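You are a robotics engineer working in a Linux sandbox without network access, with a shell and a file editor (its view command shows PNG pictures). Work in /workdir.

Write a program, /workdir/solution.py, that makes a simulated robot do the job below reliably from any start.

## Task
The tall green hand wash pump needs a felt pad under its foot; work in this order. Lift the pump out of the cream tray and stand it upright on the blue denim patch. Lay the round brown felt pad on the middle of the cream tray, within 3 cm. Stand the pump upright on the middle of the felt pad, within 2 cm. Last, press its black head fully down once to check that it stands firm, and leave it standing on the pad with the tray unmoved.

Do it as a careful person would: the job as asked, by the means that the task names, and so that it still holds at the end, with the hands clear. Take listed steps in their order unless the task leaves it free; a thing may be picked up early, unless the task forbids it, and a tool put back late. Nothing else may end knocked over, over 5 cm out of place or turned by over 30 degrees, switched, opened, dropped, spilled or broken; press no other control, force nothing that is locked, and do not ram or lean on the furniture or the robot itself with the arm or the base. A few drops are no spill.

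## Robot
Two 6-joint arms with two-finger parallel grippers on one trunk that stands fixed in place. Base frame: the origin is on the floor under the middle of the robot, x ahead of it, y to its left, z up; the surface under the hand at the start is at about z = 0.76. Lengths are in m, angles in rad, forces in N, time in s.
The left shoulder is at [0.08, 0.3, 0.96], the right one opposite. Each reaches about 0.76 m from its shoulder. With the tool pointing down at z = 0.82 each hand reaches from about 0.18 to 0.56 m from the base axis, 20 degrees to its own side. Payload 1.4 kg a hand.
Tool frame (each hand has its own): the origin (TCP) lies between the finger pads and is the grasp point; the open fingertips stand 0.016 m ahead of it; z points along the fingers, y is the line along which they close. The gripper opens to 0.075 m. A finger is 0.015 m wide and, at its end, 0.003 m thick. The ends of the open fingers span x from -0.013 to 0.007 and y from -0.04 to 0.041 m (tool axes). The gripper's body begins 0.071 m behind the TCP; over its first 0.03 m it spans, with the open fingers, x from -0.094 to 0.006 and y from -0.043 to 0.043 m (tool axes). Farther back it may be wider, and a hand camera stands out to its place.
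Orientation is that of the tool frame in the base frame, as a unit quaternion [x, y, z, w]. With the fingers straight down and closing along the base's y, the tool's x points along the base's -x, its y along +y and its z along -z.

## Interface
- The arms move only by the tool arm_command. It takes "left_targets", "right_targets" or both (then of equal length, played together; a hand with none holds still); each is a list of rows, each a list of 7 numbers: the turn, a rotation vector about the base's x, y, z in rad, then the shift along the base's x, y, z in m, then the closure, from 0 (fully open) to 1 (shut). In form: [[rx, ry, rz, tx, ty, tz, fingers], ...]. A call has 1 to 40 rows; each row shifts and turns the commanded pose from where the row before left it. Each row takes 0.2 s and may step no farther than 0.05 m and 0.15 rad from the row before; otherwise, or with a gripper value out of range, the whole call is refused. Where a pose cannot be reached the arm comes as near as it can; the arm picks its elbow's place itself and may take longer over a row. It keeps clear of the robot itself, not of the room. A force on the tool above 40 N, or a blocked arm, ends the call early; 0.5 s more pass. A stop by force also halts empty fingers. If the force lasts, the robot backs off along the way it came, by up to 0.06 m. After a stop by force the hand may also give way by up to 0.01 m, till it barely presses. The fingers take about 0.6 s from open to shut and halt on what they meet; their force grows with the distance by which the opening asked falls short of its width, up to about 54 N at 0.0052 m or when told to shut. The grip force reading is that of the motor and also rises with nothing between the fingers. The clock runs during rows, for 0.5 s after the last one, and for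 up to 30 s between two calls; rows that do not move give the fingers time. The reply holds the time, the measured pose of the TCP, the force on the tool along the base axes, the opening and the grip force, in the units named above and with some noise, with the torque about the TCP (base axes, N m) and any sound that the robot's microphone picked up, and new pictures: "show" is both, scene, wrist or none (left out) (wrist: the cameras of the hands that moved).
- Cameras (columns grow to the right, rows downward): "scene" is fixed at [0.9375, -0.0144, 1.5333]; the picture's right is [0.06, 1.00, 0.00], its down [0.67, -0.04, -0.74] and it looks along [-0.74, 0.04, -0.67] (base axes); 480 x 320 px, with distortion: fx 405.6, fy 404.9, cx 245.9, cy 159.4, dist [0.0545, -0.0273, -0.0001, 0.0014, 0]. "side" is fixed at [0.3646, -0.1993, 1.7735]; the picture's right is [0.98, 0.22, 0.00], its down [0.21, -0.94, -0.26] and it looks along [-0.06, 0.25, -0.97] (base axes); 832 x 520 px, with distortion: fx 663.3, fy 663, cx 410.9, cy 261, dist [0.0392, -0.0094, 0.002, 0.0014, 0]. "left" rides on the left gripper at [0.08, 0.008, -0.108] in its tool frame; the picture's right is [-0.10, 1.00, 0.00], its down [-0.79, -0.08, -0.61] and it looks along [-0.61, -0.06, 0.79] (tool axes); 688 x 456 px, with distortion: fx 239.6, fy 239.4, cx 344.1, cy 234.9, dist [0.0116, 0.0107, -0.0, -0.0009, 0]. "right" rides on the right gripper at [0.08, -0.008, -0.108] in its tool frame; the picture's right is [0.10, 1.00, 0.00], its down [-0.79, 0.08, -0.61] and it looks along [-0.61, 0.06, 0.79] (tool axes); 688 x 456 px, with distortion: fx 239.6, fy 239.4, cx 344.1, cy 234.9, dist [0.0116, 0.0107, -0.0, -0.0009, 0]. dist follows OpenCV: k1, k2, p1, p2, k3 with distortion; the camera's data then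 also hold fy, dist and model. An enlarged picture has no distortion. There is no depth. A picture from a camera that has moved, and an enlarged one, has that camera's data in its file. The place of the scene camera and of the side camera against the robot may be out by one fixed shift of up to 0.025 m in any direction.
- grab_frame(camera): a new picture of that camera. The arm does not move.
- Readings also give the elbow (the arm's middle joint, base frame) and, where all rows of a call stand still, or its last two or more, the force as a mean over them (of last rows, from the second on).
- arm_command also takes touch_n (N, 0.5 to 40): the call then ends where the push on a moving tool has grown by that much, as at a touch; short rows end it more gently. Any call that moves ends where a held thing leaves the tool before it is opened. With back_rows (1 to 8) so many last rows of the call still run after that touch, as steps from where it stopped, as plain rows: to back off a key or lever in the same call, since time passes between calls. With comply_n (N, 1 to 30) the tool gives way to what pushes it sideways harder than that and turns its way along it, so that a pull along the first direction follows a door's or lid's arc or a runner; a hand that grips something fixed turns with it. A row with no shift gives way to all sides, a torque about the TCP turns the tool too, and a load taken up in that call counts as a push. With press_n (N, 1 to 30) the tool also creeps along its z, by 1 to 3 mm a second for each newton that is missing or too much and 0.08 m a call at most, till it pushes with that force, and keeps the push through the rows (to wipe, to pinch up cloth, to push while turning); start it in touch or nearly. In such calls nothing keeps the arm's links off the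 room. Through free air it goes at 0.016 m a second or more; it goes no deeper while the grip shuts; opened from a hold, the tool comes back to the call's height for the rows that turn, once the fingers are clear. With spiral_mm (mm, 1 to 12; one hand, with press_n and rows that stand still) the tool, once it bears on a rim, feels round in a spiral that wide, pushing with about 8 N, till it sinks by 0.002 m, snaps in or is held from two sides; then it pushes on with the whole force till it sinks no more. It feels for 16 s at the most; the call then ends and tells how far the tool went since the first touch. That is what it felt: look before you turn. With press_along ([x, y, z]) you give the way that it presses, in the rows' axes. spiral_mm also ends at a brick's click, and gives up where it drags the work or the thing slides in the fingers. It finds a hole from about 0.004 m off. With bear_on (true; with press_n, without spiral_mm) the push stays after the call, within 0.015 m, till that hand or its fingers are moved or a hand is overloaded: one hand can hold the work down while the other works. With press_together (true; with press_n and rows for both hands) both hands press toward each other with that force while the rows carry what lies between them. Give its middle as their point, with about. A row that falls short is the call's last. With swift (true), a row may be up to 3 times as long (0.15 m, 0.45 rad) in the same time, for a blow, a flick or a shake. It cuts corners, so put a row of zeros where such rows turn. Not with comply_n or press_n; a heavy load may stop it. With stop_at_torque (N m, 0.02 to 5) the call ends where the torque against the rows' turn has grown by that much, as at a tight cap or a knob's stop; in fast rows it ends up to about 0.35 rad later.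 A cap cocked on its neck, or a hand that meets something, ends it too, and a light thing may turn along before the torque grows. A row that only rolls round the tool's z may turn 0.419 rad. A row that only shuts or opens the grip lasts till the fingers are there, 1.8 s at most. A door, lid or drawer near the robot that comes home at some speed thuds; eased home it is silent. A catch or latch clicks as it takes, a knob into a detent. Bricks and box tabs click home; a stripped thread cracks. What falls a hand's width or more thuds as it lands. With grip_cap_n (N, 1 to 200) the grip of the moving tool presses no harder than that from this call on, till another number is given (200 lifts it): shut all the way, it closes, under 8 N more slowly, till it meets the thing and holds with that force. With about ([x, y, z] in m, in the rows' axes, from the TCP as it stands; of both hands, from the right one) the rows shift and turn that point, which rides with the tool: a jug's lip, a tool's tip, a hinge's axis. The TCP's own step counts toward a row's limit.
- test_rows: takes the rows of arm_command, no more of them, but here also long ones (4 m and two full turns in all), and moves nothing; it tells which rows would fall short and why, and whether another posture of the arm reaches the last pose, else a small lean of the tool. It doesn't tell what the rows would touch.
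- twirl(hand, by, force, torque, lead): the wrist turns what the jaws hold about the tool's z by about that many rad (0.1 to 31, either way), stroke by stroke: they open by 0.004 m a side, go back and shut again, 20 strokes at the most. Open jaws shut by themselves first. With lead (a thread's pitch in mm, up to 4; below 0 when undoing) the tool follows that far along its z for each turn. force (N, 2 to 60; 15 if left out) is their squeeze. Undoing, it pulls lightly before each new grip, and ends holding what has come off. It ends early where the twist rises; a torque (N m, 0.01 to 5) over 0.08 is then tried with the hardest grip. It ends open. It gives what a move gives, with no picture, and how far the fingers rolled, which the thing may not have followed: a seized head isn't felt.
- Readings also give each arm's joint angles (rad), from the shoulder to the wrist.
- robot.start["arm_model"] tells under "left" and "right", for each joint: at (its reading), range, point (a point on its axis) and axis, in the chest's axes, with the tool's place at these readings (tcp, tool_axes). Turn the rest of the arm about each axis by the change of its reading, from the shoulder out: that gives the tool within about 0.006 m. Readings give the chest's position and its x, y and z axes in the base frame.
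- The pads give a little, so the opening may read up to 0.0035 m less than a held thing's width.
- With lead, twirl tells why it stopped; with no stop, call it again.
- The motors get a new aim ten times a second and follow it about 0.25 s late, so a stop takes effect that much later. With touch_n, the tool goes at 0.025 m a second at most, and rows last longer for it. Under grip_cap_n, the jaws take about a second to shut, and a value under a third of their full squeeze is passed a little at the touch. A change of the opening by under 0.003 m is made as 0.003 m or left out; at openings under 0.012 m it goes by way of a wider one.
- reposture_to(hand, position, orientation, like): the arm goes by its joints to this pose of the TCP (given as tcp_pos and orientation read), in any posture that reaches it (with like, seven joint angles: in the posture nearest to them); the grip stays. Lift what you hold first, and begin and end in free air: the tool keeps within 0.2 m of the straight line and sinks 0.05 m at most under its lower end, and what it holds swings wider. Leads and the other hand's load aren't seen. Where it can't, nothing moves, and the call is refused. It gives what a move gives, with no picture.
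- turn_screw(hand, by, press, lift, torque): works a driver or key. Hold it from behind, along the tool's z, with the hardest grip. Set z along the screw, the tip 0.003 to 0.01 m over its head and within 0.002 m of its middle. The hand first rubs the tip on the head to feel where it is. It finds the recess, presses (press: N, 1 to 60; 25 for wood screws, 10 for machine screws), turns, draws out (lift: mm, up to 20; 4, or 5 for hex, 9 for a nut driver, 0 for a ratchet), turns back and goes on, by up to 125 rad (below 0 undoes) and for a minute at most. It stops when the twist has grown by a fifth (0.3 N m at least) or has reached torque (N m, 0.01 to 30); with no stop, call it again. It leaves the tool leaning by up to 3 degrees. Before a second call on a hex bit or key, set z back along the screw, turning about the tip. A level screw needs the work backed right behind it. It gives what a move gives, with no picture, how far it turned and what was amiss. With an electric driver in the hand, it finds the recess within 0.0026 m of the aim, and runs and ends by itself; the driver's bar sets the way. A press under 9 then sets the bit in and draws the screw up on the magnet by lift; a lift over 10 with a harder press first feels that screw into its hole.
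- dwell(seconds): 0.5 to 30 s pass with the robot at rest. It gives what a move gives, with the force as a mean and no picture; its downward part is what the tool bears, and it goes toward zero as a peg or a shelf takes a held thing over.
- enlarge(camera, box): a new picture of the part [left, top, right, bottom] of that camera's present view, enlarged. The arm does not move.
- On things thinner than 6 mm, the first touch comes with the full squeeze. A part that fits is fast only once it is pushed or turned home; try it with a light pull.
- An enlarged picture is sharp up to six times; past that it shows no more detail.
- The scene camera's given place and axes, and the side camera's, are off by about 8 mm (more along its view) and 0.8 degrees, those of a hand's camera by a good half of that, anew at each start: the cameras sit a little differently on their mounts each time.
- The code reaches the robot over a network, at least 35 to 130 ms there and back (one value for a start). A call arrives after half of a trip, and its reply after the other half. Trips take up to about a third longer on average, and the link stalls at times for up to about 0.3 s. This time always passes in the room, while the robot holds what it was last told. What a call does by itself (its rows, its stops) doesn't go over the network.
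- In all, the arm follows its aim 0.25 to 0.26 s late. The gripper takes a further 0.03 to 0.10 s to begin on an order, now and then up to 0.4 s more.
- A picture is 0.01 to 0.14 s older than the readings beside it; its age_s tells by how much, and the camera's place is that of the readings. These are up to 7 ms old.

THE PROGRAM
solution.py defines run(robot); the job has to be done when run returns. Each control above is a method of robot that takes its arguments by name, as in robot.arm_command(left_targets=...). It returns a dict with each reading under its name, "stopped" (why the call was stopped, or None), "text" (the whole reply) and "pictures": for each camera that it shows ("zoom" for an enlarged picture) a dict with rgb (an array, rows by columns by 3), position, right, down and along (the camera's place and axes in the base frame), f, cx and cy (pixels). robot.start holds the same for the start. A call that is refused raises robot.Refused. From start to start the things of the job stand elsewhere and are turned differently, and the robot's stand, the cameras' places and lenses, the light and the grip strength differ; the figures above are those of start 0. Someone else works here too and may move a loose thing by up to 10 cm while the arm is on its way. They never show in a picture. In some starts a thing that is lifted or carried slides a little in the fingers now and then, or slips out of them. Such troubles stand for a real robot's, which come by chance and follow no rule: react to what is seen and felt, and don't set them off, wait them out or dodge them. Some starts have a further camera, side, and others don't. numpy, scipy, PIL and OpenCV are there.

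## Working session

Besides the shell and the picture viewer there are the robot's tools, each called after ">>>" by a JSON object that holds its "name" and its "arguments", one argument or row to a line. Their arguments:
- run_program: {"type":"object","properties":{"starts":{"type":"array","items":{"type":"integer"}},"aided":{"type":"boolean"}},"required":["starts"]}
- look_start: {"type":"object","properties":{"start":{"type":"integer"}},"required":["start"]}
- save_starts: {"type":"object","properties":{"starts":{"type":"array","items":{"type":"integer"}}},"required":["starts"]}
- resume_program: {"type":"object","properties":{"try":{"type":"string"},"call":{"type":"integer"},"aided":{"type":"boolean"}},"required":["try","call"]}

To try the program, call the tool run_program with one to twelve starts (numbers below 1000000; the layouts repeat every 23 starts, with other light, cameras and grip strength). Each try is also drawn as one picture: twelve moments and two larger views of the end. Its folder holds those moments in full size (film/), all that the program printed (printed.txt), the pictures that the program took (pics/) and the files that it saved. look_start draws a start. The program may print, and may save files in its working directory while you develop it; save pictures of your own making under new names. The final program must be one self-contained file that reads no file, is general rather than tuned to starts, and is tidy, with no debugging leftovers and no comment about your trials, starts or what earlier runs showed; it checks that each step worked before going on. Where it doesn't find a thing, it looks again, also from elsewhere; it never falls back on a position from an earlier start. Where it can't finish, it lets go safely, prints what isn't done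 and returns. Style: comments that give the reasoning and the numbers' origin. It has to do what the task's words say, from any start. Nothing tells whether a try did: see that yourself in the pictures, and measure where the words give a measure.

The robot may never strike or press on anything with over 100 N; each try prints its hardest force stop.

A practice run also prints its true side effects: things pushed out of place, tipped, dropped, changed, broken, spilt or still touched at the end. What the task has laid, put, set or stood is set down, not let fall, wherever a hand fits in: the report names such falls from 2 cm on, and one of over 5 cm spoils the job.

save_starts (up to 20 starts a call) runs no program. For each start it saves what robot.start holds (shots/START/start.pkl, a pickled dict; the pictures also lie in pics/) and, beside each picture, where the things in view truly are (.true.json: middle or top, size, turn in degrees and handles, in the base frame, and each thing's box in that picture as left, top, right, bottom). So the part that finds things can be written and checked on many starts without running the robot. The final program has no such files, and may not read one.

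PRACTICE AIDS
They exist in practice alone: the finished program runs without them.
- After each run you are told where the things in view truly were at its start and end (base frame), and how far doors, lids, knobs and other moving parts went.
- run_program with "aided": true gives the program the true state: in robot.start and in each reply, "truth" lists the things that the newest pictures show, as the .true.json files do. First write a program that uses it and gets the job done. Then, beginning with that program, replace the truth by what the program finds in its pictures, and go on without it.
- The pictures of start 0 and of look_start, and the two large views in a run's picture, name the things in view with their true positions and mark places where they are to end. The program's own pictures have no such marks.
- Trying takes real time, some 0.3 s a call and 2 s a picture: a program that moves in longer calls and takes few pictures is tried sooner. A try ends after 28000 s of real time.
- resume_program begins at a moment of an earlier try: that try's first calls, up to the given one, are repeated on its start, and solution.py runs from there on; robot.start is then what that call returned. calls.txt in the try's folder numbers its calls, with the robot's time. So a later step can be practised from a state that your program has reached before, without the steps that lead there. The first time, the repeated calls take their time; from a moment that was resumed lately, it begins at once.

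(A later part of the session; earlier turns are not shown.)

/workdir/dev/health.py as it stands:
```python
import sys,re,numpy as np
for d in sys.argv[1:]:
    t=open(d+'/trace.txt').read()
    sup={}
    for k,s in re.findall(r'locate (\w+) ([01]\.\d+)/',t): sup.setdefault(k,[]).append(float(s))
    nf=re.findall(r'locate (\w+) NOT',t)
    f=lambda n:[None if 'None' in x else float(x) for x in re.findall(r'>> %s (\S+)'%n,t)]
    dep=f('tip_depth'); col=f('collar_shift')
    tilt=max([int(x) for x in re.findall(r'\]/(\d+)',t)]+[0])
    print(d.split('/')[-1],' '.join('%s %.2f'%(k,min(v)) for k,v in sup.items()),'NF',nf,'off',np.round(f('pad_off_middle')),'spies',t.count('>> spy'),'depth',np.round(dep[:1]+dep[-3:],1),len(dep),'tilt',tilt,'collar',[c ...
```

>>> {"name": "run_program", "arguments": {
  "starts": [2001,2002,2003,2004,2005,2006,2007,2008]
}}

```text
start 2001: the program ran to its end; ended at 233 s after 205 calls; force stops 0; side effects: none; picture: runs/020_start2001/film.png
truly, at the start (base frame, m): hand wash pump middle [0.435, 0.05, 0.84], turned 90.0 degrees; denim patch middle [0.432, -0.218, 0.763], its own corners [[0.519, -0.27, 0.763], [0.505, -0.153, 0.765], [0.348, -0.168, 0.763], [0.362, -0.285, 0.763]], 100% lying open; felt pad middle [0.432, 0.267, 0.762], turned -151.0 degrees; guest tray middle [0.435, 0.05, 0.777], turned 90.0 degrees; hand wash pump head middle [0.442, 0.05, 0.939], slid to -0.0 (shut 0.0, open 0.013); red wool cake middle [0.406, 0.4, 0.79], turned -90.0 degrees; sewing machine sew key middle [0.586, -0.398, 0.925], slid to -0.0 (shut 0.0, open 0.002); sewing machine foot lifter middle [0.626, -0.353, 0.943], turned to 40.0 degrees (shut 0.0, open 40.0); sewing machine presser foot middle [0.628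, -0.398, 0.852], slid to 0.016 (shut 0.0, open 0.016); wool winder crank middle [0.479, 0.56, 0.829], turned to 0.0 degrees (shut 0.0, open 180.0); wool winder spindle middle [0.536, 0.56, 0.873], turned to 0.0 degrees (shut 0.0, open 90.0); white bobbin middle [0.686, -0.22, 0.766], turned 90.0 degrees; blue thread spool middle [0.666, -0.14, 0.781], turned 90.0 degrees; sewing machine middle [0.626, -0.53, 0.899], turned -90.0 degrees; button press ram middle [0.701, 0.129, 0.937], slid to 0.0 (shut 0.0, open 0.076); brass thimble middle [0.626, -0.06, 0.771], turned 90.0 degrees
truly, at the end (base frame, m): hand wash pump middle [0.438, 0.057, 0.844], turned 120.0 degrees; denim patch middle [0.432, -0.218, 0.763], its own corners [[0.519, -0.27, 0.763], [0.505, -0.153, 0.765], [0.348, -0.168, 0.763], [0.362, -0.285, 0.763]], 100% lying open; felt pad middle [0.439, 0.054, 0.766], turned 170.0 degrees; guest tray middle [0.435, 0.05, 0.777], turned 90.0 degrees; hand wash pump head middle [0.444, 0.061, 0.943], slid to -0.0 (shut 0.0, open 0.013); red wool cake middle [0.406, 0.4, 0.79], turned -90.0 degrees; button press lever middle [0.629, 0.098, 1.082], turned to 0.0 degrees (shut 0.0, open 66.0); brass thimble middle [0.626, -0.06, 0.771], turned 90.0 degrees; blue thread spool middle [0.666, -0.14, 0.781], turned 90.0 degrees; button press ram middle [0.701, 0.129, 0.937], slid to 0.0 (shut 0.0, open 0.076); sewing machine foot lifter middle [0.626, -0.353, 0.943], turned to 40.0 degrees (shut 0.0, open 40.0); sewing machine sew key middle [0.586, -0.398, 0.925], slid to -0.0 (shut 0.0, open 0.002)
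truly, parts that move: hand wash pump head slides from 0 (shut) to 13 (open) mm: -0 at the start, -0 to 13 on the way, -0 at the end; sewing machine sew key slides from 0 (shut) to 2 (open) mm: -0 at the start, -0 to -0 on the way, -0 at the end; sewing machine foot lifter turns from 0 (shut) to 40 (open) degrees: 40 at the start, 40 to 40 on the way, 40 at the end; sewing machine presser foot slides from 0 (shut) to 16 (open) mm: 16 at the start, 16 to 16 on the way, 16 at the end; wool winder crank turns from 0 (shut) to 180 (open) degrees: 0 at the start, 0 to 0 on the way, 0 at the end; wool winder spindle turns from 0 (shut) to 90 (open) degrees: 0 at the start, 0 to 0 on the way, 0 at the end; button press ram slides from 0 (shut) to 76 (open) mm: 0 at the start, 0 to 0 on the way, 0 at the end; button press lever turns from 0 (shut) to 66 (open) degrees: 0 at the start, 0 to 0 on the way, 0 at the end
Setback: the right arm was stopped: stopped in row 9 (right hand): the held thing left the tool; the commanded pose is now the measured one.
Setback: the left arm was stopped: stopped in row 6 (left hand): the held thing left the tool; the commanded pose is now the measured one.
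Finished.
calls 205 pics 60 time 233.0

start 2002: the program ran to its end; ended at 254 s after 219 calls; force stops 0; side effects: none; picture: runs/020_start2002/film.png
truly, at the start (base frame, m): hand wash pump middle [0.535, 0.05, 0.84], turned 90.0 degrees; denim patch middle [0.532, -0.218, 0.763], its own corners [[0.619, -0.27, 0.763], [0.605, -0.153, 0.765], [0.448, -0.168, 0.763], [0.462, -0.285, 0.763]], 100% lying open; felt pad middle [0.481, 0.289, 0.762], turned -124.0 degrees; guest tray middle [0.535, 0.05, 0.777], turned 90.0 degrees; hand wash pump head middle [0.542, 0.05, 0.939], slid to -0.0 (shut 0.0, open 0.013); red wool cake middle [0.506, 0.4, 0.79], turned -90.0 degrees; sewing machine sew key middle [0.686, -0.398, 0.925], slid to -0.0 (shut 0.0, open 0.002); wool winder crank middle [0.579, 0.56, 0.829], turned to 0.0 degrees (shut 0.0, open 180.0); sewing machine foot lifter middle [0.726, -0.353, 0.943], turned to 40.0 degrees (shut 0.0, open 40.0); sewing machine presser foot middle [0.728, -0.398, 0.852], slid to 0.016 (shut 0.0, open 0.016); wool winder spindle middle [0.636, 0.56, 0.873], turned to 0.0 degrees (shut 0.0, open 90.0); white bobbin middle [0.786, -0.22, 0.766], turned 90.0 degrees; blue thread spool middle [0.766, -0.14, 0.781], turned 90.0 degrees; sewing machine middle [0.726, -0.53, 0.899], turned -90.0 degrees; brass thimble middle [0.726, -0.06, 0.771], turned 90.0 degrees; button press lever middle [0.729, 0.098, 1.082], turned to 0.0 degrees (shut 0.0, open 66.0)
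truly, at the end (base frame, m): hand wash pump middle [0.531, 0.055, 0.844], turned 118.0 degrees; denim patch middle [0.532, -0.218, 0.763], its own corners [[0.619, -0.27, 0.763], [0.605, -0.153, 0.765], [0.448, -0.168, 0.763], [0.462, -0.285, 0.763]], 100% lying open; felt pad middle [0.533, 0.056, 0.766], turned 175.0 degrees; guest tray middle [0.535, 0.05, 0.777], turned 90.0 degrees; hand wash pump head middle [0.537, 0.059, 0.943], slid to -0.0 (shut 0.0, open 0.013); red wool cake middle [0.506, 0.4, 0.79], turned -90.0 degrees; button press lever middle [0.729, 0.098, 1.082], turned to 0.0 degrees (shut 0.0, open 66.0); brass thimble middle [0.726, -0.06, 0.771], turned 90.0 degrees; blue thread spool middle [0.766, -0.14, 0.781], turned 90.0 degrees; button press ram middle [0.801, 0.129, 0.937], slid to 0.0 (shut 0.0, open 0.076)
truly, parts that move: hand wash pump head slides from 0 (shut) to 13 (open) mm: -0 at the start, -0 to 13 on the way, -0 at the end; sewing machine sew key slides from 0 (shut) to 2 (open) mm: -0 at the start, -0 to -0 on the way, -0 at the end; wool winder crank turns from 0 (shut) to 180 (open) degrees: 0 at the start, 0 to 0 on the way, 0 at the end; sewing machine foot lifter turns from 0 (shut) to 40 (open) degrees: 40 at the start, 40 to 40 on the way, 40 at the end; sewing machine presser foot slides from 0 (shut) to 16 (open) mm: 16 at the start, 16 to 16 on the way, 16 at the end; wool winder spindle turns from 0 (shut) to 90 (open) degrees: 0 at the start, 0 to 0 on the way, 0 at the end; button press lever turns from 0 (shut) to 66 (open) degrees: 0 at the start, 0 to 0 on the way, 0 at the end; button press ram slides from 0 (shut) to 76 (open) mm: 0 at the start, 0 to 0 on the way, 0 at the end
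Setback: the pad isn't where it was.
Setback: the right arm was stopped: stopped in row 7 (right hand): the held thing left the tool; the commanded pose is now the measured one.
Setback: the right arm was stopped: stopped in row 9 (right hand): the held thing left the tool; the commanded pose is now the measured one.
Finished.
calls 219 pics 66 time 253.9

start 2003: the program ran to its end; ended at 193 s after 168 calls; force stops 0; side effects: none; picture: runs/020_start2003/film.png
truly, at the start (base frame, m): hand wash pump middle [0.485, 0.05, 0.84], turned 90.0 degrees; denim patch middle [0.482, -0.218, 0.763], its own corners [[0.569, -0.27, 0.763], [0.555, -0.153, 0.765], [0.398, -0.168, 0.763], [0.412, -0.285, 0.763]], 100% lying open; felt pad middle [0.535, 0.208, 0.762], turned 11.0 degrees; guest tray middle [0.485, 0.05, 0.777], turned 90.0 degrees; hand wash pump head middle [0.492, 0.05, 0.939], slid to -0.0 (shut 0.0, open 0.013); red wool cake middle [0.456, 0.4, 0.79], turned -90.0 degrees; sewing machine sew key middle [0.636, -0.398, 0.925], slid to -0.0 (shut 0.0, open 0.002); sewing machine presser foot middle [0.678, -0.398, 0.852], slid to 0.016 (shut 0.0, open 0.016); wool winder crank middle [0.529, 0.56, 0.829], turned to 0.0 degrees (shut 0.0, open 180.0); wool winder spindle middle [0.586, 0.56, 0.873], turned to 0.0 degrees (shut 0.0, open 90.0); white bobbin middle [0.736, -0.22, 0.766], turned 90.0 degrees; blue thread spool middle [0.716, -0.14, 0.781], turned 90.0 degrees; sewing machine middle [0.676, -0.53, 0.899], turned -90.0 degrees; brass thimble middle [0.676, -0.06, 0.771], turned 90.0 degrees; button press lever middle [0.679, 0.098, 1.082], turned to 0.0 degrees (shut 0.0, open 66.0); button press ram middle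 [0.751, 0.129, 0.937], slid to 0.0 (shut 0.0, open 0.076)
truly, at the end (base frame, m): hand wash pump middle [0.481, 0.052, 0.844], turned 91.0 degrees; denim patch middle [0.482, -0.218, 0.763], its own corners [[0.569, -0.27, 0.763], [0.555, -0.153, 0.765], [0.398, -0.168, 0.763], [0.412, -0.285, 0.763]], 100% lying open; felt pad middle [0.485, 0.049, 0.766], turned 52.0 degrees; guest tray middle [0.485, 0.05, 0.777], turned 90.0 degrees; hand wash pump head middle [0.487, 0.053, 0.943], slid to -0.0 (shut 0.0, open 0.013); red wool cake middle [0.456, 0.4, 0.79], turned -90.0 degrees; button press lever middle [0.679, 0.098, 1.082], turned to 0.0 degrees (shut 0.0, open 66.0); brass thimble middle [0.676, -0.06, 0.771], turned 90.0 degrees; blue thread spool middle [0.716, -0.14, 0.781], turned 90.0 degrees; button press ram middle [0.751, 0.129, 0.937], slid to 0.0 (shut 0.0, open 0.076); sewing machine foot lifter middle [0.676, -0.353, 0.943], turned to 40.0 degrees (shut 0.0, open 40.0); sewing machine sew key middle [0.636, -0.398, 0.925], slid to -0.0 (shut 0.0, open 0.002)
truly, parts that move: hand wash pump head slides from 0 (shut) to 13 (open) mm: -0 at the start, -0 to 13 on the way, -0 at the end; sewing machine sew key slides from 0 (shut) to 2 (open) mm: -0 at the start, -0 to -0 on the way, -0 at the end; sewing machine presser foot slides from 0 (shut) to 16 (open) mm: 16 at the start, 16 to 16 on the way, 16 at the end; wool winder crank turns from 0 (shut) to 180 (open) degrees: 0 at the start, 0 to 0 on the way, 0 at the end; wool winder spindle turns from 0 (shut) to 90 (open) degrees: 0 at the start, 0 to 0 on the way, 0 at the end; button press lever turns from 0 (shut) to 66 (open) degrees: 0 at the start, 0 to 0 on the way, 0 at the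 end; button press ram slides from 0 (shut) to 76 (open) mm: 0 at the start, 0 to 0 on the way, 0 at the end; sewing machine switch turns from -7 (shut) to 7 (open) degrees: -7 at the start, -7 to -7 on the way, -7 at the end
Finished.
calls 168 pics 51 time 192.9

start 2004: the program ran to its end; ended at 187 s after 163 calls; force stops 0; side effects: none; picture: runs/020_start2004/film.png
truly, at the start (base frame, m): hand wash pump middle [0.435, 0.05, 0.84], turned 90.0 degrees; denim patch middle [0.432, -0.218, 0.763], its own corners [[0.519, -0.27, 0.763], [0.505, -0.153, 0.765], [0.348, -0.168, 0.763], [0.362, -0.285, 0.763]], 100% lying open; felt pad middle [0.461, 0.237, 0.762], turned -60.0 degrees; guest tray middle [0.435, 0.05, 0.777], turned 90.0 degrees; hand wash pump head middle [0.442, 0.05, 0.939], slid to -0.0 (shut 0.0, open 0.013); red wool cake middle [0.406, 0.4, 0.79], turned -90.0 degrees; sewing machine sew key middle [0.586, -0.398, 0.925], slid to -0.0 (shut 0.0, open 0.002); wool winder crank middle [0.479, 0.56, 0.829], turned to 0.0 degrees (shut 0.0, open 180.0); wool winder spindle middle [0.536, 0.56, 0.873], turned to 0.0 degrees (shut 0.0, open 90.0); white bobbin middle [0.686, -0.22, 0.766], turned 90.0 degrees; blue thread spool middle [0.666, -0.14, 0.781], turned 90.0 degrees; sewing machine middle [0.626, -0.53, 0.899], turned -90.0 degrees; button press ram middle [0.701, 0.129, 0.937], slid to 0.0 (shut 0.0, open 0.076); brass thimble middle [0.626, -0.06, 0.771], turned 90.0 degrees; bare steel bobbin middle [0.736, -0.26, 0.766], turned 90.0 degrees; button press lever middle [0.629, 0.098, 1.082], turned to 0.0 degrees (shut 0.0, open 66.0)
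truly, at the end (base frame, m): hand wash pump middle [0.438, 0.052, 0.844], turned 89.0 degrees; denim patch middle [0.432, -0.218, 0.763], its own corners [[0.519, -0.27, 0.763], [0.505, -0.153, 0.765], [0.348, -0.168, 0.763], [0.362, -0.285, 0.763]], 100% lying open; felt pad middle [0.44, 0.054, 0.766], turned -87.0 degrees; guest tray middle [0.435, 0.05, 0.777], turned 90.0 degrees; hand wash pump head middle [0.445, 0.052, 0.943], slid to -0.0 (shut 0.0, open 0.013); red wool cake middle [0.406, 0.4, 0.79], turned -90.0 degrees; button press lever middle [0.629, 0.098, 1.082], turned to 0.0 degrees (shut 0.0, open 66.0); brass thimble middle [0.626, -0.06, 0.771], turned 90.0 degrees; blue thread spool middle [0.666, -0.14, 0.781], turned 90.0 degrees; sewing machine foot lifter middle [0.626, -0.353, 0.943], turned to 40.0 degrees (shut 0.0, open 40.0); sewing machine sew key middle [0.586, -0.398, 0.925], slid to -0.0 (shut 0.0, open 0.002); button press ram middle [0.701, 0.129, 0.937], slid to 0.0 (shut 0.0, open 0.076)
truly, parts that move: hand wash pump head slides from 0 (shut) to 13 (open) mm: -0 at the start, -0 to 13 on the way, -0 at the end; sewing machine sew key slides from 0 (shut) to 2 (open) mm: -0 at the start, -0 to -0 on the way, -0 at the end; wool winder crank turns from 0 (shut) to 180 (open) degrees: 0 at the start, 0 to 0 on the way, 0 at the end; wool winder spindle turns from 0 (shut) to 90 (open) degrees: 0 at the start, 0 to 0 on the way, 0 at the end; button press ram slides from 0 (shut) to 76 (open) mm: 0 at the start, 0 to 0 on the way, 0 at the end; button press lever turns from 0 (shut) to 66 (open) degrees: 0 at the start, 0 to 0 on the way, 0 at the end; bobbin winder switch turns from -7 (shut) to 7 (open) degrees: -7 at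 the start, -7 to -7 on the way, -7 at the end; sewing machine foot lifter turns from 0 (shut) to 40 (open) degrees: 40 at the start, 40 to 40 on the way, 40 at the end
Finished.
calls 163 pics 50 time 186.4

start 2005: the program ran to its end; ended at 199 s after 165 calls; force stops 0; side effects: none; picture: runs/020_start2005/film.png
truly, at the start (base frame, m): hand wash pump middle [0.485, 0.05, 0.84], turned 90.0 degrees; denim patch middle [0.482, -0.218, 0.763], its own corners [[0.569, -0.27, 0.763], [0.555, -0.153, 0.765], [0.398, -0.168, 0.763], [0.412, -0.285, 0.763]], 100% lying open; felt pad middle [0.467, 0.201, 0.762], turned 74.0 degrees; guest tray middle [0.485, 0.05, 0.777], turned 90.0 degrees; hand wash pump head middle [0.492, 0.05, 0.939], slid to -0.0 (shut 0.0, open 0.013); red wool cake middle [0.456, 0.4, 0.79], turned -90.0 degrees; sewing machine sew key middle [0.636, -0.398, 0.925], slid to -0.0 (shut 0.0, open 0.002); sewing machine foot lifter middle [0.676, -0.353, 0.943], turned to 40.0 degrees (shut 0.0, open 40.0); wool winder crank middle [0.529, 0.56, 0.829], turned to 0.0 degrees (shut 0.0, open 180.0); sewing machine presser foot middle [0.678, -0.398, 0.852], slid to 0.016 (shut 0.0, open 0.016); wool winder spindle middle [0.586, 0.56, 0.873], turned to 0.0 degrees (shut 0.0, open 90.0); white bobbin middle [0.736, -0.22, 0.766], turned 90.0 degrees; blue thread spool middle [0.716, -0.14, 0.781], turned 90.0 degrees; sewing machine middle [0.676, -0.53, 0.899], turned -90.0 degrees; brass thimble middle [0.676, -0.06, 0.771], turned 90.0 degrees; button press ram middle [0.751, 0.129, 0.937], slid to 0.0 (shut 0.0, open 0.076)
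truly, at the end (base frame, m): hand wash pump middle [0.481, 0.055, 0.844], turned 94.0 degrees; denim patch middle [0.482, -0.218, 0.763], its own corners [[0.569, -0.27, 0.763], [0.555, -0.153, 0.765], [0.398, -0.168, 0.763], [0.412, -0.285, 0.763]], 100% lying open; felt pad middle [0.482, 0.053, 0.766], turned 122.0 degrees; guest tray middle [0.485, 0.05, 0.777], turned 90.0 degrees; hand wash pump head middle [0.488, 0.055, 0.943], slid to -0.0 (shut 0.0, open 0.013); red wool cake middle [0.456, 0.4, 0.79], turned -90.0 degrees; button press lever middle [0.679, 0.098, 1.082], turned to 0.0 degrees (shut 0.0, open 66.0); brass thimble middle [0.676, -0.06, 0.771], turned 90.0 degrees; blue thread spool middle [0.716, -0.14, 0.781], turned 90.0 degrees; button press ram middle [0.751, 0.129, 0.937], slid to 0.0 (shut 0.0, open 0.076); sewing machine foot lifter middle [0.676, -0.353, 0.943], turned to 40.0 degrees (shut 0.0, open 40.0); sewing machine sew key middle [0.636, -0.398, 0.925], slid to -0.0 (shut 0.0, open 0.002)
truly, parts that move: hand wash pump head slides from 0 (shut) to 13 (open) mm: -0 at the start, -0 to 13 on the way, -0 at the end; sewing machine sew key slides from 0 (shut) to 2 (open) mm: -0 at the start, -0 to -0 on the way, -0 at the end; sewing machine foot lifter turns from 0 (shut) to 40 (open) degrees: 40 at the start, 40 to 40 on the way, 40 at the end; wool winder crank turns from 0 (shut) to 180 (open) degrees: 0 at the start, 0 to 0 on the way, 0 at the end; sewing machine presser foot slides from 0 (shut) to 16 (open) mm: 16 at the start, 16 to 16 on the way, 16 at the end; wool winder spindle turns from 0 (shut) to 90 (open) degrees: 0 at the start, 0 to 0 on the way, 0 at the end; button press ram slides from 0 (shut) to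 76 (open) mm: 0 at the start, 0 to 0 on the way, 0 at the end; button press lever turns from 0 (shut) to 66 (open) degrees: 0 at the start, 0 to 0 on the way, 0 at the end
Finished.
calls 165 pics 51 time 199.0

start 2006: the program ran to its end; ended at 191 s after 161 calls; force stops 0; side effects: none; picture: runs/020_start2006/film.png
truly, at the start (base frame, m): hand wash pump middle [0.485, 0.05, 0.84], turned 90.0 degrees; denim patch middle [0.482, -0.218, 0.763], its own corners [[0.569, -0.27, 0.763], [0.555, -0.153, 0.765], [0.398, -0.168, 0.763], [0.412, -0.285, 0.763]], 100% lying open; felt pad middle [0.5, 0.219, 0.762], turned -129.0 degrees; guest tray middle [0.485, 0.05, 0.777], turned 90.0 degrees; hand wash pump head middle [0.492, 0.05, 0.939], slid to -0.0 (shut 0.0, open 0.013); red wool cake middle [0.456, 0.4, 0.79], turned -90.0 degrees; sewing machine sew key middle [0.636, -0.398, 0.925], slid to -0.0 (shut 0.0, open 0.002); sewing machine foot lifter middle [0.676, -0.353, 0.943], turned to 40.0 degrees (shut 0.0, open 40.0); wool winder crank middle [0.529, 0.56, 0.829], turned to 0.0 degrees (shut 0.0, open 180.0); sewing machine presser foot middle [0.678, -0.398, 0.852], slid to 0.016 (shut 0.0, open 0.016); wool winder spindle middle [0.586, 0.56, 0.873], turned to 0.0 degrees (shut 0.0, open 90.0); white bobbin middle [0.736, -0.22, 0.766], turned 90.0 degrees; blue thread spool middle [0.716, -0.14, 0.781], turned 90.0 degrees; sewing machine middle [0.676, -0.53, 0.899], turned -90.0 degrees; brass thimble middle [0.676, -0.06, 0.771], turned 90.0 degrees; button press ram middle [0.751, 0.129, 0.937], slid to 0.0 (shut 0.0, open 0.076)
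truly, at the end (base frame, m): hand wash pump middle [0.484, 0.06, 0.844], turned 90.0 degrees; denim patch middle [0.482, -0.218, 0.763], its own corners [[0.569, -0.27, 0.763], [0.555, -0.153, 0.765], [0.398, -0.168, 0.763], [0.412, -0.285, 0.763]], 100% lying open; felt pad middle [0.482, 0.057, 0.766], turned -144.0 degrees; guest tray middle [0.485, 0.05, 0.777], turned 90.0 degrees; hand wash pump head middle [0.491, 0.06, 0.943], slid to -0.0 (shut 0.0, open 0.013); red wool cake middle [0.456, 0.4, 0.79], turned -90.0 degrees; button press lever middle [0.679, 0.098, 1.082], turned to 0.0 degrees (shut 0.0, open 66.0); brass thimble middle [0.676, -0.06, 0.771], turned 90.0 degrees; blue thread spool middle [0.716, -0.14, 0.781], turned 90.0 degrees; button press ram middle [0.751, 0.129, 0.937], slid to 0.0 (shut 0.0, open 0.076); sewing machine foot lifter middle [0.676, -0.353, 0.943], turned to 40.0 degrees (shut 0.0, open 40.0)
truly, parts that move: hand wash pump head slides from 0 (shut) to 13 (open) mm: -0 at the start, -0 to 13 on the way, -0 at the end; sewing machine sew key slides from 0 (shut) to 2 (open) mm: -0 at the start, -0 to -0 on the way, -0 at the end; sewing machine foot lifter turns from 0 (shut) to 40 (open) degrees: 40 at the start, 40 to 40 on the way, 40 at the end; wool winder crank turns from 0 (shut) to 180 (open) degrees: 0 at the start, 0 to 0 on the way, 0 at the end; sewing machine presser foot slides from 0 (shut) to 16 (open) mm: 16 at the start, 16 to 16 on the way, 16 at the end; wool winder spindle turns from 0 (shut) to 90 (open) degrees: 0 at the start, 0 to 0 on the way, 0 at the end; button press ram slides from 0 (shut) to 76 (open) mm: 0 at the start, 0 to 0 on the way, 0 at the end; button press lever turns from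 0 (shut) to 66 (open) degrees: 0 at the start, 0 to 0 on the way, 0 at the end
Setback: the head didn't go fully down.
Not done: press the pump's head fully down; leave the pump on the pad with the tray unmoved.
calls 161 pics 51 time 191.0

start 2007: the program ran to its end; ended at 189 s after 171 calls; force stops 0; side effects: none; picture: runs/020_start2007/film.png
truly, at the start (base frame, m): hand wash pump middle [0.535, 0.05, 0.84], turned 90.0 degrees; denim patch middle [0.532, -0.218, 0.763], its own corners [[0.619, -0.27, 0.763], [0.605, -0.153, 0.765], [0.448, -0.168, 0.763], [0.462, -0.285, 0.763]], 100% lying open; felt pad middle [0.437, 0.263, 0.762], turned 77.0 degrees; guest tray middle [0.535, 0.05, 0.777], turned 90.0 degrees; hand wash pump head middle [0.542, 0.05, 0.939], slid to -0.0 (shut 0.0, open 0.013); red wool cake middle [0.506, 0.4, 0.79], turned -90.0 degrees; sewing machine sew key middle [0.686, -0.398, 0.925], slid to -0.0 (shut 0.0, open 0.002); wool winder crank middle [0.579, 0.56, 0.829], turned to 0.0 degrees (shut 0.0, open 180.0); sewing machine foot lifter middle [0.726, -0.353, 0.943], turned to 40.0 degrees (shut 0.0, open 40.0); sewing machine presser foot middle [0.728, -0.398, 0.852], slid to 0.016 (shut 0.0, open 0.016); wool winder spindle middle [0.636, 0.56, 0.873], turned to 0.0 degrees (shut 0.0, open 90.0); white bobbin middle [0.786, -0.22, 0.766], turned 90.0 degrees; blue thread spool middle [0.766, -0.14, 0.781], turned 90.0 degrees; sewing machine middle [0.726, -0.53, 0.899], turned -90.0 degrees; brass thimble middle [0.726, -0.06, 0.771], turned 90.0 degrees; button press lever middle [0.729, 0.098, 1.082], turned to 0.0 degrees (shut 0.0, open 66.0)
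truly, at the end (base frame, m): hand wash pump middle [0.524, 0.051, 0.844], turned 91.0 degrees; denim patch middle [0.532, -0.218, 0.763], its own corners [[0.619, -0.27, 0.763], [0.605, -0.153, 0.765], [0.448, -0.168, 0.763], [0.462, -0.285, 0.763]], 100% lying open; felt pad middle [0.527, 0.052, 0.766], turned 51.0 degrees; guest tray middle [0.535, 0.05, 0.777], turned 90.0 degrees; hand wash pump head middle [0.531, 0.051, 0.943], slid to -0.0 (shut 0.0, open 0.013); red wool cake middle [0.506, 0.4, 0.79], turned -90.0 degrees; button press lever middle [0.729, 0.098, 1.082], turned to 0.0 degrees (shut 0.0, open 66.0); brass thimble middle [0.726, -0.06, 0.771], turned 90.0 degrees; button press ram middle [0.801, 0.129, 0.937], slid to 0.0 (shut 0.0, open 0.076)
truly, parts that move: hand wash pump head slides from 0 (shut) to 13 (open) mm: -0 at the start, -0 to 13 on the way, -0 at the end; sewing machine sew key slides from 0 (shut) to 2 (open) mm: -0 at the start, -0 to -0 on the way, -0 at the end; wool winder crank turns from 0 (shut) to 180 (open) degrees: 0 at the start, 0 to 0 on the way, 0 at the end; sewing machine foot lifter turns from 0 (shut) to 40 (open) degrees: 40 at the start, 40 to 40 on the way, 40 at the end; sewing machine presser foot slides from 0 (shut) to 16 (open) mm: 16 at the start, 16 to 16 on the way, 16 at the end; wool winder spindle turns from 0 (shut) to 90 (open) degrees: 0 at the start, 0 to 0 on the way, 0 at the end; button press lever turns from 0 (shut) to 66 (open) degrees: 0 at the start, 0 to 0 on the way, 0 at the end; button press ram slides from 0 (shut) to 76 (open) mm: 0 at the start, 0 to 0 on the way, 0 at the end
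Finished.
calls 171 pics 52 time 188.2

start 2008: the program ran to its end; ended at 268 s after 237 calls; force stops 0; side effects: none; picture: runs/020_start2008/film.png
truly, at the start (base frame, m): hand wash pump middle [0.485, 0.05, 0.84], turned 90.0 degrees; denim patch middle [0.482, -0.218, 0.763], its own corners [[0.569, -0.27, 0.763], [0.555, -0.153, 0.765], [0.398, -0.168, 0.763], [0.412, -0.285, 0.763]], 100% lying open; felt pad middle [0.4, 0.27, 0.762], turned -106.0 degrees; guest tray middle [0.485, 0.05, 0.777], turned 90.0 degrees; hand wash pump head middle [0.492, 0.05, 0.939], slid to -0.0 (shut 0.0, open 0.013); red wool cake middle [0.456, 0.4, 0.79], turned -90.0 degrees; sewing machine sew key middle [0.636, -0.398, 0.925], slid to -0.0 (shut 0.0, open 0.002); sewing machine foot lifter middle [0.676, -0.353, 0.943], turned to 40.0 degrees (shut 0.0, open 40.0); wool winder crank middle [0.529, 0.56, 0.829], turned to 0.0 degrees (shut 0.0, open 180.0); wool winder spindle middle [0.586, 0.56, 0.873], turned to 0.0 degrees (shut 0.0, open 90.0); white bobbin middle [0.736, -0.22, 0.766], turned 90.0 degrees; blue thread spool middle [0.716, -0.14, 0.781], turned 90.0 degrees; sewing machine middle [0.676, -0.53, 0.899], turned -90.0 degrees; brass thimble middle [0.676, -0.06, 0.771], turned 90.0 degrees; button press ram middle [0.751, 0.129, 0.937], slid to 0.0 (shut 0.0, open 0.076); button press lever middle [0.679, 0.098, 1.082], turned to 0.0 degrees (shut 0.0, open 66.0)
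truly, at the end (base frame, m): hand wash pump middle [0.491, 0.061, 0.844], turned 121.0 degrees; denim patch middle [0.482, -0.218, 0.763], its own corners [[0.569, -0.27, 0.763], [0.555, -0.153, 0.765], [0.398, -0.168, 0.763], [0.412, -0.285, 0.763]], 100% lying open; felt pad middle [0.489, 0.059, 0.766], turned -147.0 degrees; guest tray middle [0.485, 0.05, 0.777], turned 90.0 degrees; hand wash pump head middle [0.496, 0.065, 0.943], slid to -0.0 (shut 0.0, open 0.013); red wool cake middle [0.456, 0.4, 0.79], turned -90.0 degrees; button press lever middle [0.679, 0.098, 1.082], turned to 0.0 degrees (shut 0.0, open 66.0); brass thimble middle [0.676, -0.06, 0.771], turned 90.0 degrees; blue thread spool middle [0.716, -0.14, 0.781], turned 90.0 degrees; button press ram middle [0.751, 0.129, 0.937], slid to 0.0 (shut 0.0, open 0.076); sewing machine foot lifter middle [0.676, -0.353, 0.943], turned to 40.0 degrees (shut 0.0, open 40.0); sewing machine sew key middle [0.636, -0.398, 0.925], slid to -0.0 (shut 0.0, open 0.002)
truly, parts that move: hand wash pump head slides from 0 (shut) to 13 (open) mm: -0 at the start, -0 to 13 on the way, -0 at the end; sewing machine sew key slides from 0 (shut) to 2 (open) mm: -0 at the start, -0 to -0 on the way, -0 at the end; sewing machine foot lifter turns from 0 (shut) to 40 (open) degrees: 40 at the start, 40 to 40 on the way, 40 at the end; wool winder crank turns from 0 (shut) to 180 (open) degrees: 0 at the start, 0 to 0 on the way, 0 at the end; wool winder spindle turns from 0 (shut) to 90 (open) degrees: 0 at the start, 0 to 0 on the way, 0 at the end; button press ram slides from 0 (shut) to 76 (open) mm: 0 at the start, 0 to 0 on the way, 0 at the end; button press lever turns from 0 (shut) to 66 (open) degrees: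 0 at the start, 0 to 0 on the way, 0 at the end; sewing machine switch turns from -7 (shut) to 7 (open) degrees: -7 at the start, -7 to -7 on the way, -7 at the end
Setback: the right arm was stopped: stopped in row 8 (right hand): the held thing left the tool; the commanded pose is now the measured one.
Setback: the right arm was stopped: stopped in row 9 (right hand): the held thing left the tool; the commanded pose is now the measured one.
Finished.
calls 237 pics 69 time 267.7
```

```bash
cd /workdir && python3 dev/health.py runs/020_* 2>&1 | cut -c1-260 | head -80; sed -n 60,140p dev/hook.py
```

```text
020_start2001 Pump 0.87 Tray 0.83 Pad 1.00 HeldPump 0.98 NF [] off [6. 6.] spies 3 depth [-1.8 10.8 11.7 10.9] 10 tilt 0 collar [-1, -2, -2, -1, -2, -2, -1, -2, -2, -1] SB 2 stops 2 reach 0 snd ['click']
020_start2002 Pump 0.87 Tray 0.87 Pad 1.00 HeldPump 1.00 NF ['Pad'] off [9. 9.] spies 2 depth [-1.4 23.3 23.5 23.5] 12 tilt 0 collar [-1, -1, -1, -1, -2, -2, -1, -1, -1, -1, 0] SB 3 stops 2 reach 0 snd ['click']
020_start2003 Pump 0.77 Tray 0.86 Pad 1.00 HeldPump 1.00 NF [] off [3. 3.] spies 2 depth [-1.9 10.9 11.3 11.9] 10 tilt 0 collar [-2, -2, -1, -2, -2, -2, -2, -1, -2] SB 0 stops 0 reach 0 snd ['click']
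020_start2004 Pump 0.88 Tray 0.83 Pad 0.88 HeldPump 1.00 NF [] off [4. 4.] spies 2 depth [ 0.7 12.  12.4 12.4] 9 tilt 0 collar [-3, -2, -3, -2, -2, -2, -1, -1, -2] SB 0 stops 0 reach 0 snd ['click']
020_start2005 Pump 0.85 Tray 0.85 Pad 1.00 HeldPump 0.95 NF [] off [7. 7.] spies 2 depth [-2.   9.8 10.3 10.4] 10 tilt 0 collar [-1, -1, -1, -1, -2, -1, -2, -1, -1] SB 0 stops 0 reach 0 snd ['click']
020_start2006 Pump 0.90 Tray 0.84 Pad 1.00 HeldPump 1.00 NF [] off [9. 8.] spies 2 depth [-1.7 22.7 23.1 23.9] 12 tilt 0 collar [-2, 0, -1, 0, -2, -2, -3, -2, -1] SB 1 stops 0 reach 0 snd ['click']
020_start2007 Pump 0.91 Tray 0.77 Pad 1.00 HeldPump 0.91 NF [] off [13. 13.] spies 2 depth [-2.1 10.8 11.8 11.2] 11 tilt 0 collar [-19, -19, -2, -2, -2, -2, -3, -2, -2] SB 0 stops 0 reach 0 snd ['click']
020_start2008 Pump 0.83 Tray 0.85 Pad 1.00 HeldPump 0.86 NF [] off [ 9.  9. 10.] spies 5 depth [-0.  10.8 12.  11.8] 10 tilt 0 collar [-1, -2, -1, -1, -2, -1, -2, -2, -1, -1, -1, -1, -1, -1, -1] SB 2 stops 2 reach 0 snd ['click']
    _flush(); _V.append(s); _RECS.append(s.rec)
_RECS = []
def _flush():
    while len(_V) > 0:
        v = _V.pop(0); im = _draw(v, list(v.things.values())); cv2.putText(im, '%d %s' % (v.n, v.arm.side), (310, 24), 0, .8, (0, 255, 255), 2)
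        cv2.imwrite('v%03d%s.jpg' % (v.n, v.arm.side[0]), im)
View.__init__ = _vinit2
def _desc(t): return '%s %.2f/%d %s tilt %s' % (type(t).__name__, t.support, t.points, t.pos * 1000, np.degrees(t.axes[:2, 2]))
_depth = [0]
_locate = locate
def locate(view, thing, *a, **k):
    view.rec['calls'].append(('locate', type(thing).__name__, dict(vars(thing)), [x for x in a[:2]], view.offset))
    _depth[0] += 1; p0 = thing.pos.copy()
    try: r = _locate(view, thing, *a, **k)
    finally: _depth[0] -= 1
    if r:
        for t in [thing] + list(a[2] if len(a) > 2 else []): view.things[type(t).__name__] = copy.copy(t)
    _w('     locate', _desc(thing) if r else type(thing).__name__ + ' NOT FOUND', 'moved', (thing.pos - p0) * 1000, 'dtcp', (view.tcp - view.tcp0) * 1000, np.degrees(turn_between(view.tool0, view.tool)))
    return r
_fit = fit
def fit(view, things, *a, **k):
    p0 = things[0].pos.copy()
    if not _depth[0]: view.rec['calls'].append(('fit', type(things[0]).__name__, dict(vars(things[0])), [], view.offset))
    r = _fit(view, things, *a, **k)
    if not _depth[0]:
        for t in things: view.things[type(t).__name__] = copy.copy(t); _w('     fit', _desc(t), 'moved', (t.pos - p0) * 1000)
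    return r
for _n, _f in list(vars(Job).items()):
    if callable(_f) and not _n.startswith('_') and _n not in ('look', 'holding_pose', 'spy', 'see_in_hand', 'facing', 'holds_pump', 'held_pump', 'tip_pose', 'holds_pad', 'tip_depth', 'attempt', 'pump_has_stayed', 'watch') and not isinstance(_f, staticmethod):
        def _mk(n, f):
            def g(*a, **k):
                if n not in getattr(Job, 'QUIET', ()): _w('==', n)
                return f(*a, **k)
            g.__name__ = n
            return g
        setattr(Job, _n, _mk(_n, _f))
def _tell(cls, name, scale=1000):
    f = getattr(cls, name) if cls else globals()[name]
    def g(*a, **k):
        r = f(*a, **k); _w('   >>', name, None if r is None else np.array(r) * scale); return r
    if cls: setattr(cls, name, g)
    else: globals()[name] = g
_tell(Job, 'tip_depth'); _tell(Job, 'spy'); _tell(Pump, 'collar_shift'); _tell(None, 'find_denim'); _tell(Job, 'pad_grip', 57.3); _tell(Job, 'pad_off_middle')
_print = print
_run = run
def run(robot):
    global _F, print
    _F = open('trace.txt', 'w')
    def print(*a, **k):
        if 'file' not in k: _print('   >>', *a, file=_F)
        if 'file' in k or str(a[0])[:1].isupper(): _print(*a, **k)
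    r = _R(robot)
    try: _run(r)
    except Exception: _print(_tb.format_exc()[-900:]); _w(_tb.format_exc())
    finally:
        _flush(); _pk.dump(dict(log=_L, views=_RECS, start={k: v for k, v in robot.start.items() if k != 'pictures'}), open('log.pkl', 'wb'))
        _print('calls', r.n, 'pics', len(_RECS), 'time', r.last['time'])
```

```bash
cd /workdir && for s in 2001 2002 2008; do echo == $s; grep -n -B7 -A3 STOPPED runs/020_start$s/trace.txt | cut -c1-200; done
```

```text
== 2001
37-17 PIC right 
38-   >> collar_shift -1.0000000000000078
39-== watch_tray
40-18 PIC left 
41-     locate HeldPump 1.00/44 [441.9  54.8 764.1] tilt [0.2 0.1] moved [ 5.3 -1.2 -0.1] dtcp [ 0. -0.  0.] [-0. -0.  0.]
42-   >> spy [441.9  54.8 764.1]
43-== carry
44:   !! STOPPED stopped in row 9 (right hand): the held thing left the tool; the commanded pose is now the measured one
45-   >> Setback: the right arm was stopped: stopped in row 9 (right hand): the held thing left the tool; the commanded pose is now the measured one.
46-== free_hands
47-== free_left
--
137-77 l mv [0. 0. 0.] at [436.9 270.5 781.9] err [-0.1  0.6 -0.2] [-0.  -0.1  0.1] F [-1.5  0.1  6.8] w 44.1
138-78 l mv [0. 0. 0.] at [436.8 270.4 781.7] err [-0.1 -0.1 -0.2] [-0. -0. -0.] F [-3.3  0.6  7.2] w 43.9
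139-79 l mv [0. 0. 0.] at [437.  270.2 781.9] err [ 0.2 -0.2  0.2] [ 0.  -0.1 -0.1] F [-2.5  0.1  5.7] w 43.9
140-80 l mv [0. 0. 1.] at [437.  269.7 782.3] err [-0.  -0.5 -0.6] [-0. -0. -0.] F [-0.9  0.1  1.8] w 44.1
141-81 l grip 1.00 w 25.8 11.8 at [437.4 271.6 782.1]
142-82 l mv [ 0.6 -1.1 40.6] at [437.7 270.6 818.1] err [-0.3  0.1 -4.7] [ 0.1  0.7 -0.2] F [-0.5  0.  -2.1] w 25.8
143-83 l mv [ 0.3 -0.1  4.7] at [438.5 270.3 823.8] err [ 0.5 -0.2  1. ] [-0.2 -0.1  0.2] F [ 3.1 -0.5 -1.6] w 25.8
144:   !! STOPPED stopped in row 6 (left hand): the held thing left the tool; the commanded pose is now the measured one
145-   >> Setback: the left arm was stopped: stopped in row 6 (left hand): the held thing left the tool; the commanded pose is now the measured one.
146-== free_hands
147-== free_left
== 2002
166-98 PIC right 
167-     locate Pump 0.93/64 [ 521.2 -228.2  764.1] tilt [-0.  0.] moved [ 0.9 -0.9 -0. ] dtcp [-0.1 -0.2 -0. ] [-0.   0.1 -0. ]
168-99 r mv [ 0.3 -0.9 -0.6] at [ 521.4 -228.4  869.4] err [ 0.2 -0.2  0.3] [ 0.1 -0.1 -0.1] F [-2.9 -0.4  1.5] w 75.1
169-100 r grip 1.00 w 45.4 35.9 at [ 521.8 -229.4  869.8]
170-101 PIC right 
171-   >> collar_shift -1.5000000000000082
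172-== carry
173:   !! STOPPED stopped in row 7 (right hand): the held thing left the tool; the commanded pose is now the measured one
174-   >> Setback: the right arm was stopped: stopped in row 7 (right hand): the held thing left the tool; the commanded pose is now the measured one.
175-== free_hands
176-== free_left
--
199-117 PIC right 
200-     locate Pump 0.93/65 [ 511.9 -230.3  764. ] tilt [-0.  0.] moved [0.2 0.4 0. ] dtcp [-0.1 -0.1 -0.1] [ 0.   0.1 -0. ]
201-118 r mv [ 0.5  0.5 -1.1] at [ 511.9 -230.1  868.5] err [ 0.   0.2 -0.6] [-0.2  0.   0. ] F [-4.2  0.6  0.6] w 75.1
202-119 r grip 1.00 w 45.5 35.8 at [ 512.6 -229.9  869.2]
203-120 PIC right 
204-   >> collar_shift -1.5000000000000082
205-== carry
206:   !! STOPPED stopped in row 9 (right hand): the held thing left the tool; the commanded pose is now the measured one
207-   >> Setback: the right arm was stopped: stopped in row 9 (right hand): the held thing left the tool; the commanded pose is now the measured one.
208-== free_hands
209-== free_left
== 2008
39-19 PIC right 
40-   >> collar_shift -1.0000000000000078
41-== watch_tray
42-20 PIC left 
43-     locate HeldPump 1.00/44 [485.   53.3 764. ] tilt [0.2 0.2] moved [-0.7  1.1 -0.1] dtcp [ 0. -0.  0.] [-0. -0. -0.]
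44-   >> spy [485.   53.3 764. ]
45-== carry
46:   !! STOPPED stopped in row 8 (right hand): the held thing left the tool; the commanded pose is now the measured one
47-   >> Setback: the right arm was stopped: stopped in row 8 (right hand): the held thing left the tool; the commanded pose is now the measured one.
48-== free_hands
49-== free_left
--
76-39 PIC right 
77-   >> collar_shift -1.5000000000000082
78-== watch_tray
79-40 PIC left 
80-     locate HeldPump 0.86/38 [473.8  47.2 764.1] tilt [0.3 0.3] moved [-0.6 -0.3 -0.1] dtcp [ 0. -0.  0.] [-0. -0.  0.]
81-   >> spy [473.8  47.2 764.1]
82-== carry
83:   !! STOPPED stopped in row 9 (right hand): the held thing left the tool; the commanded pose is now the measured one
84-   >> Setback: the right arm was stopped: stopped in row 9 (right hand): the held thing left the tool; the commanded pose is now the measured one.
85-== free_hands
86-== free_left
```

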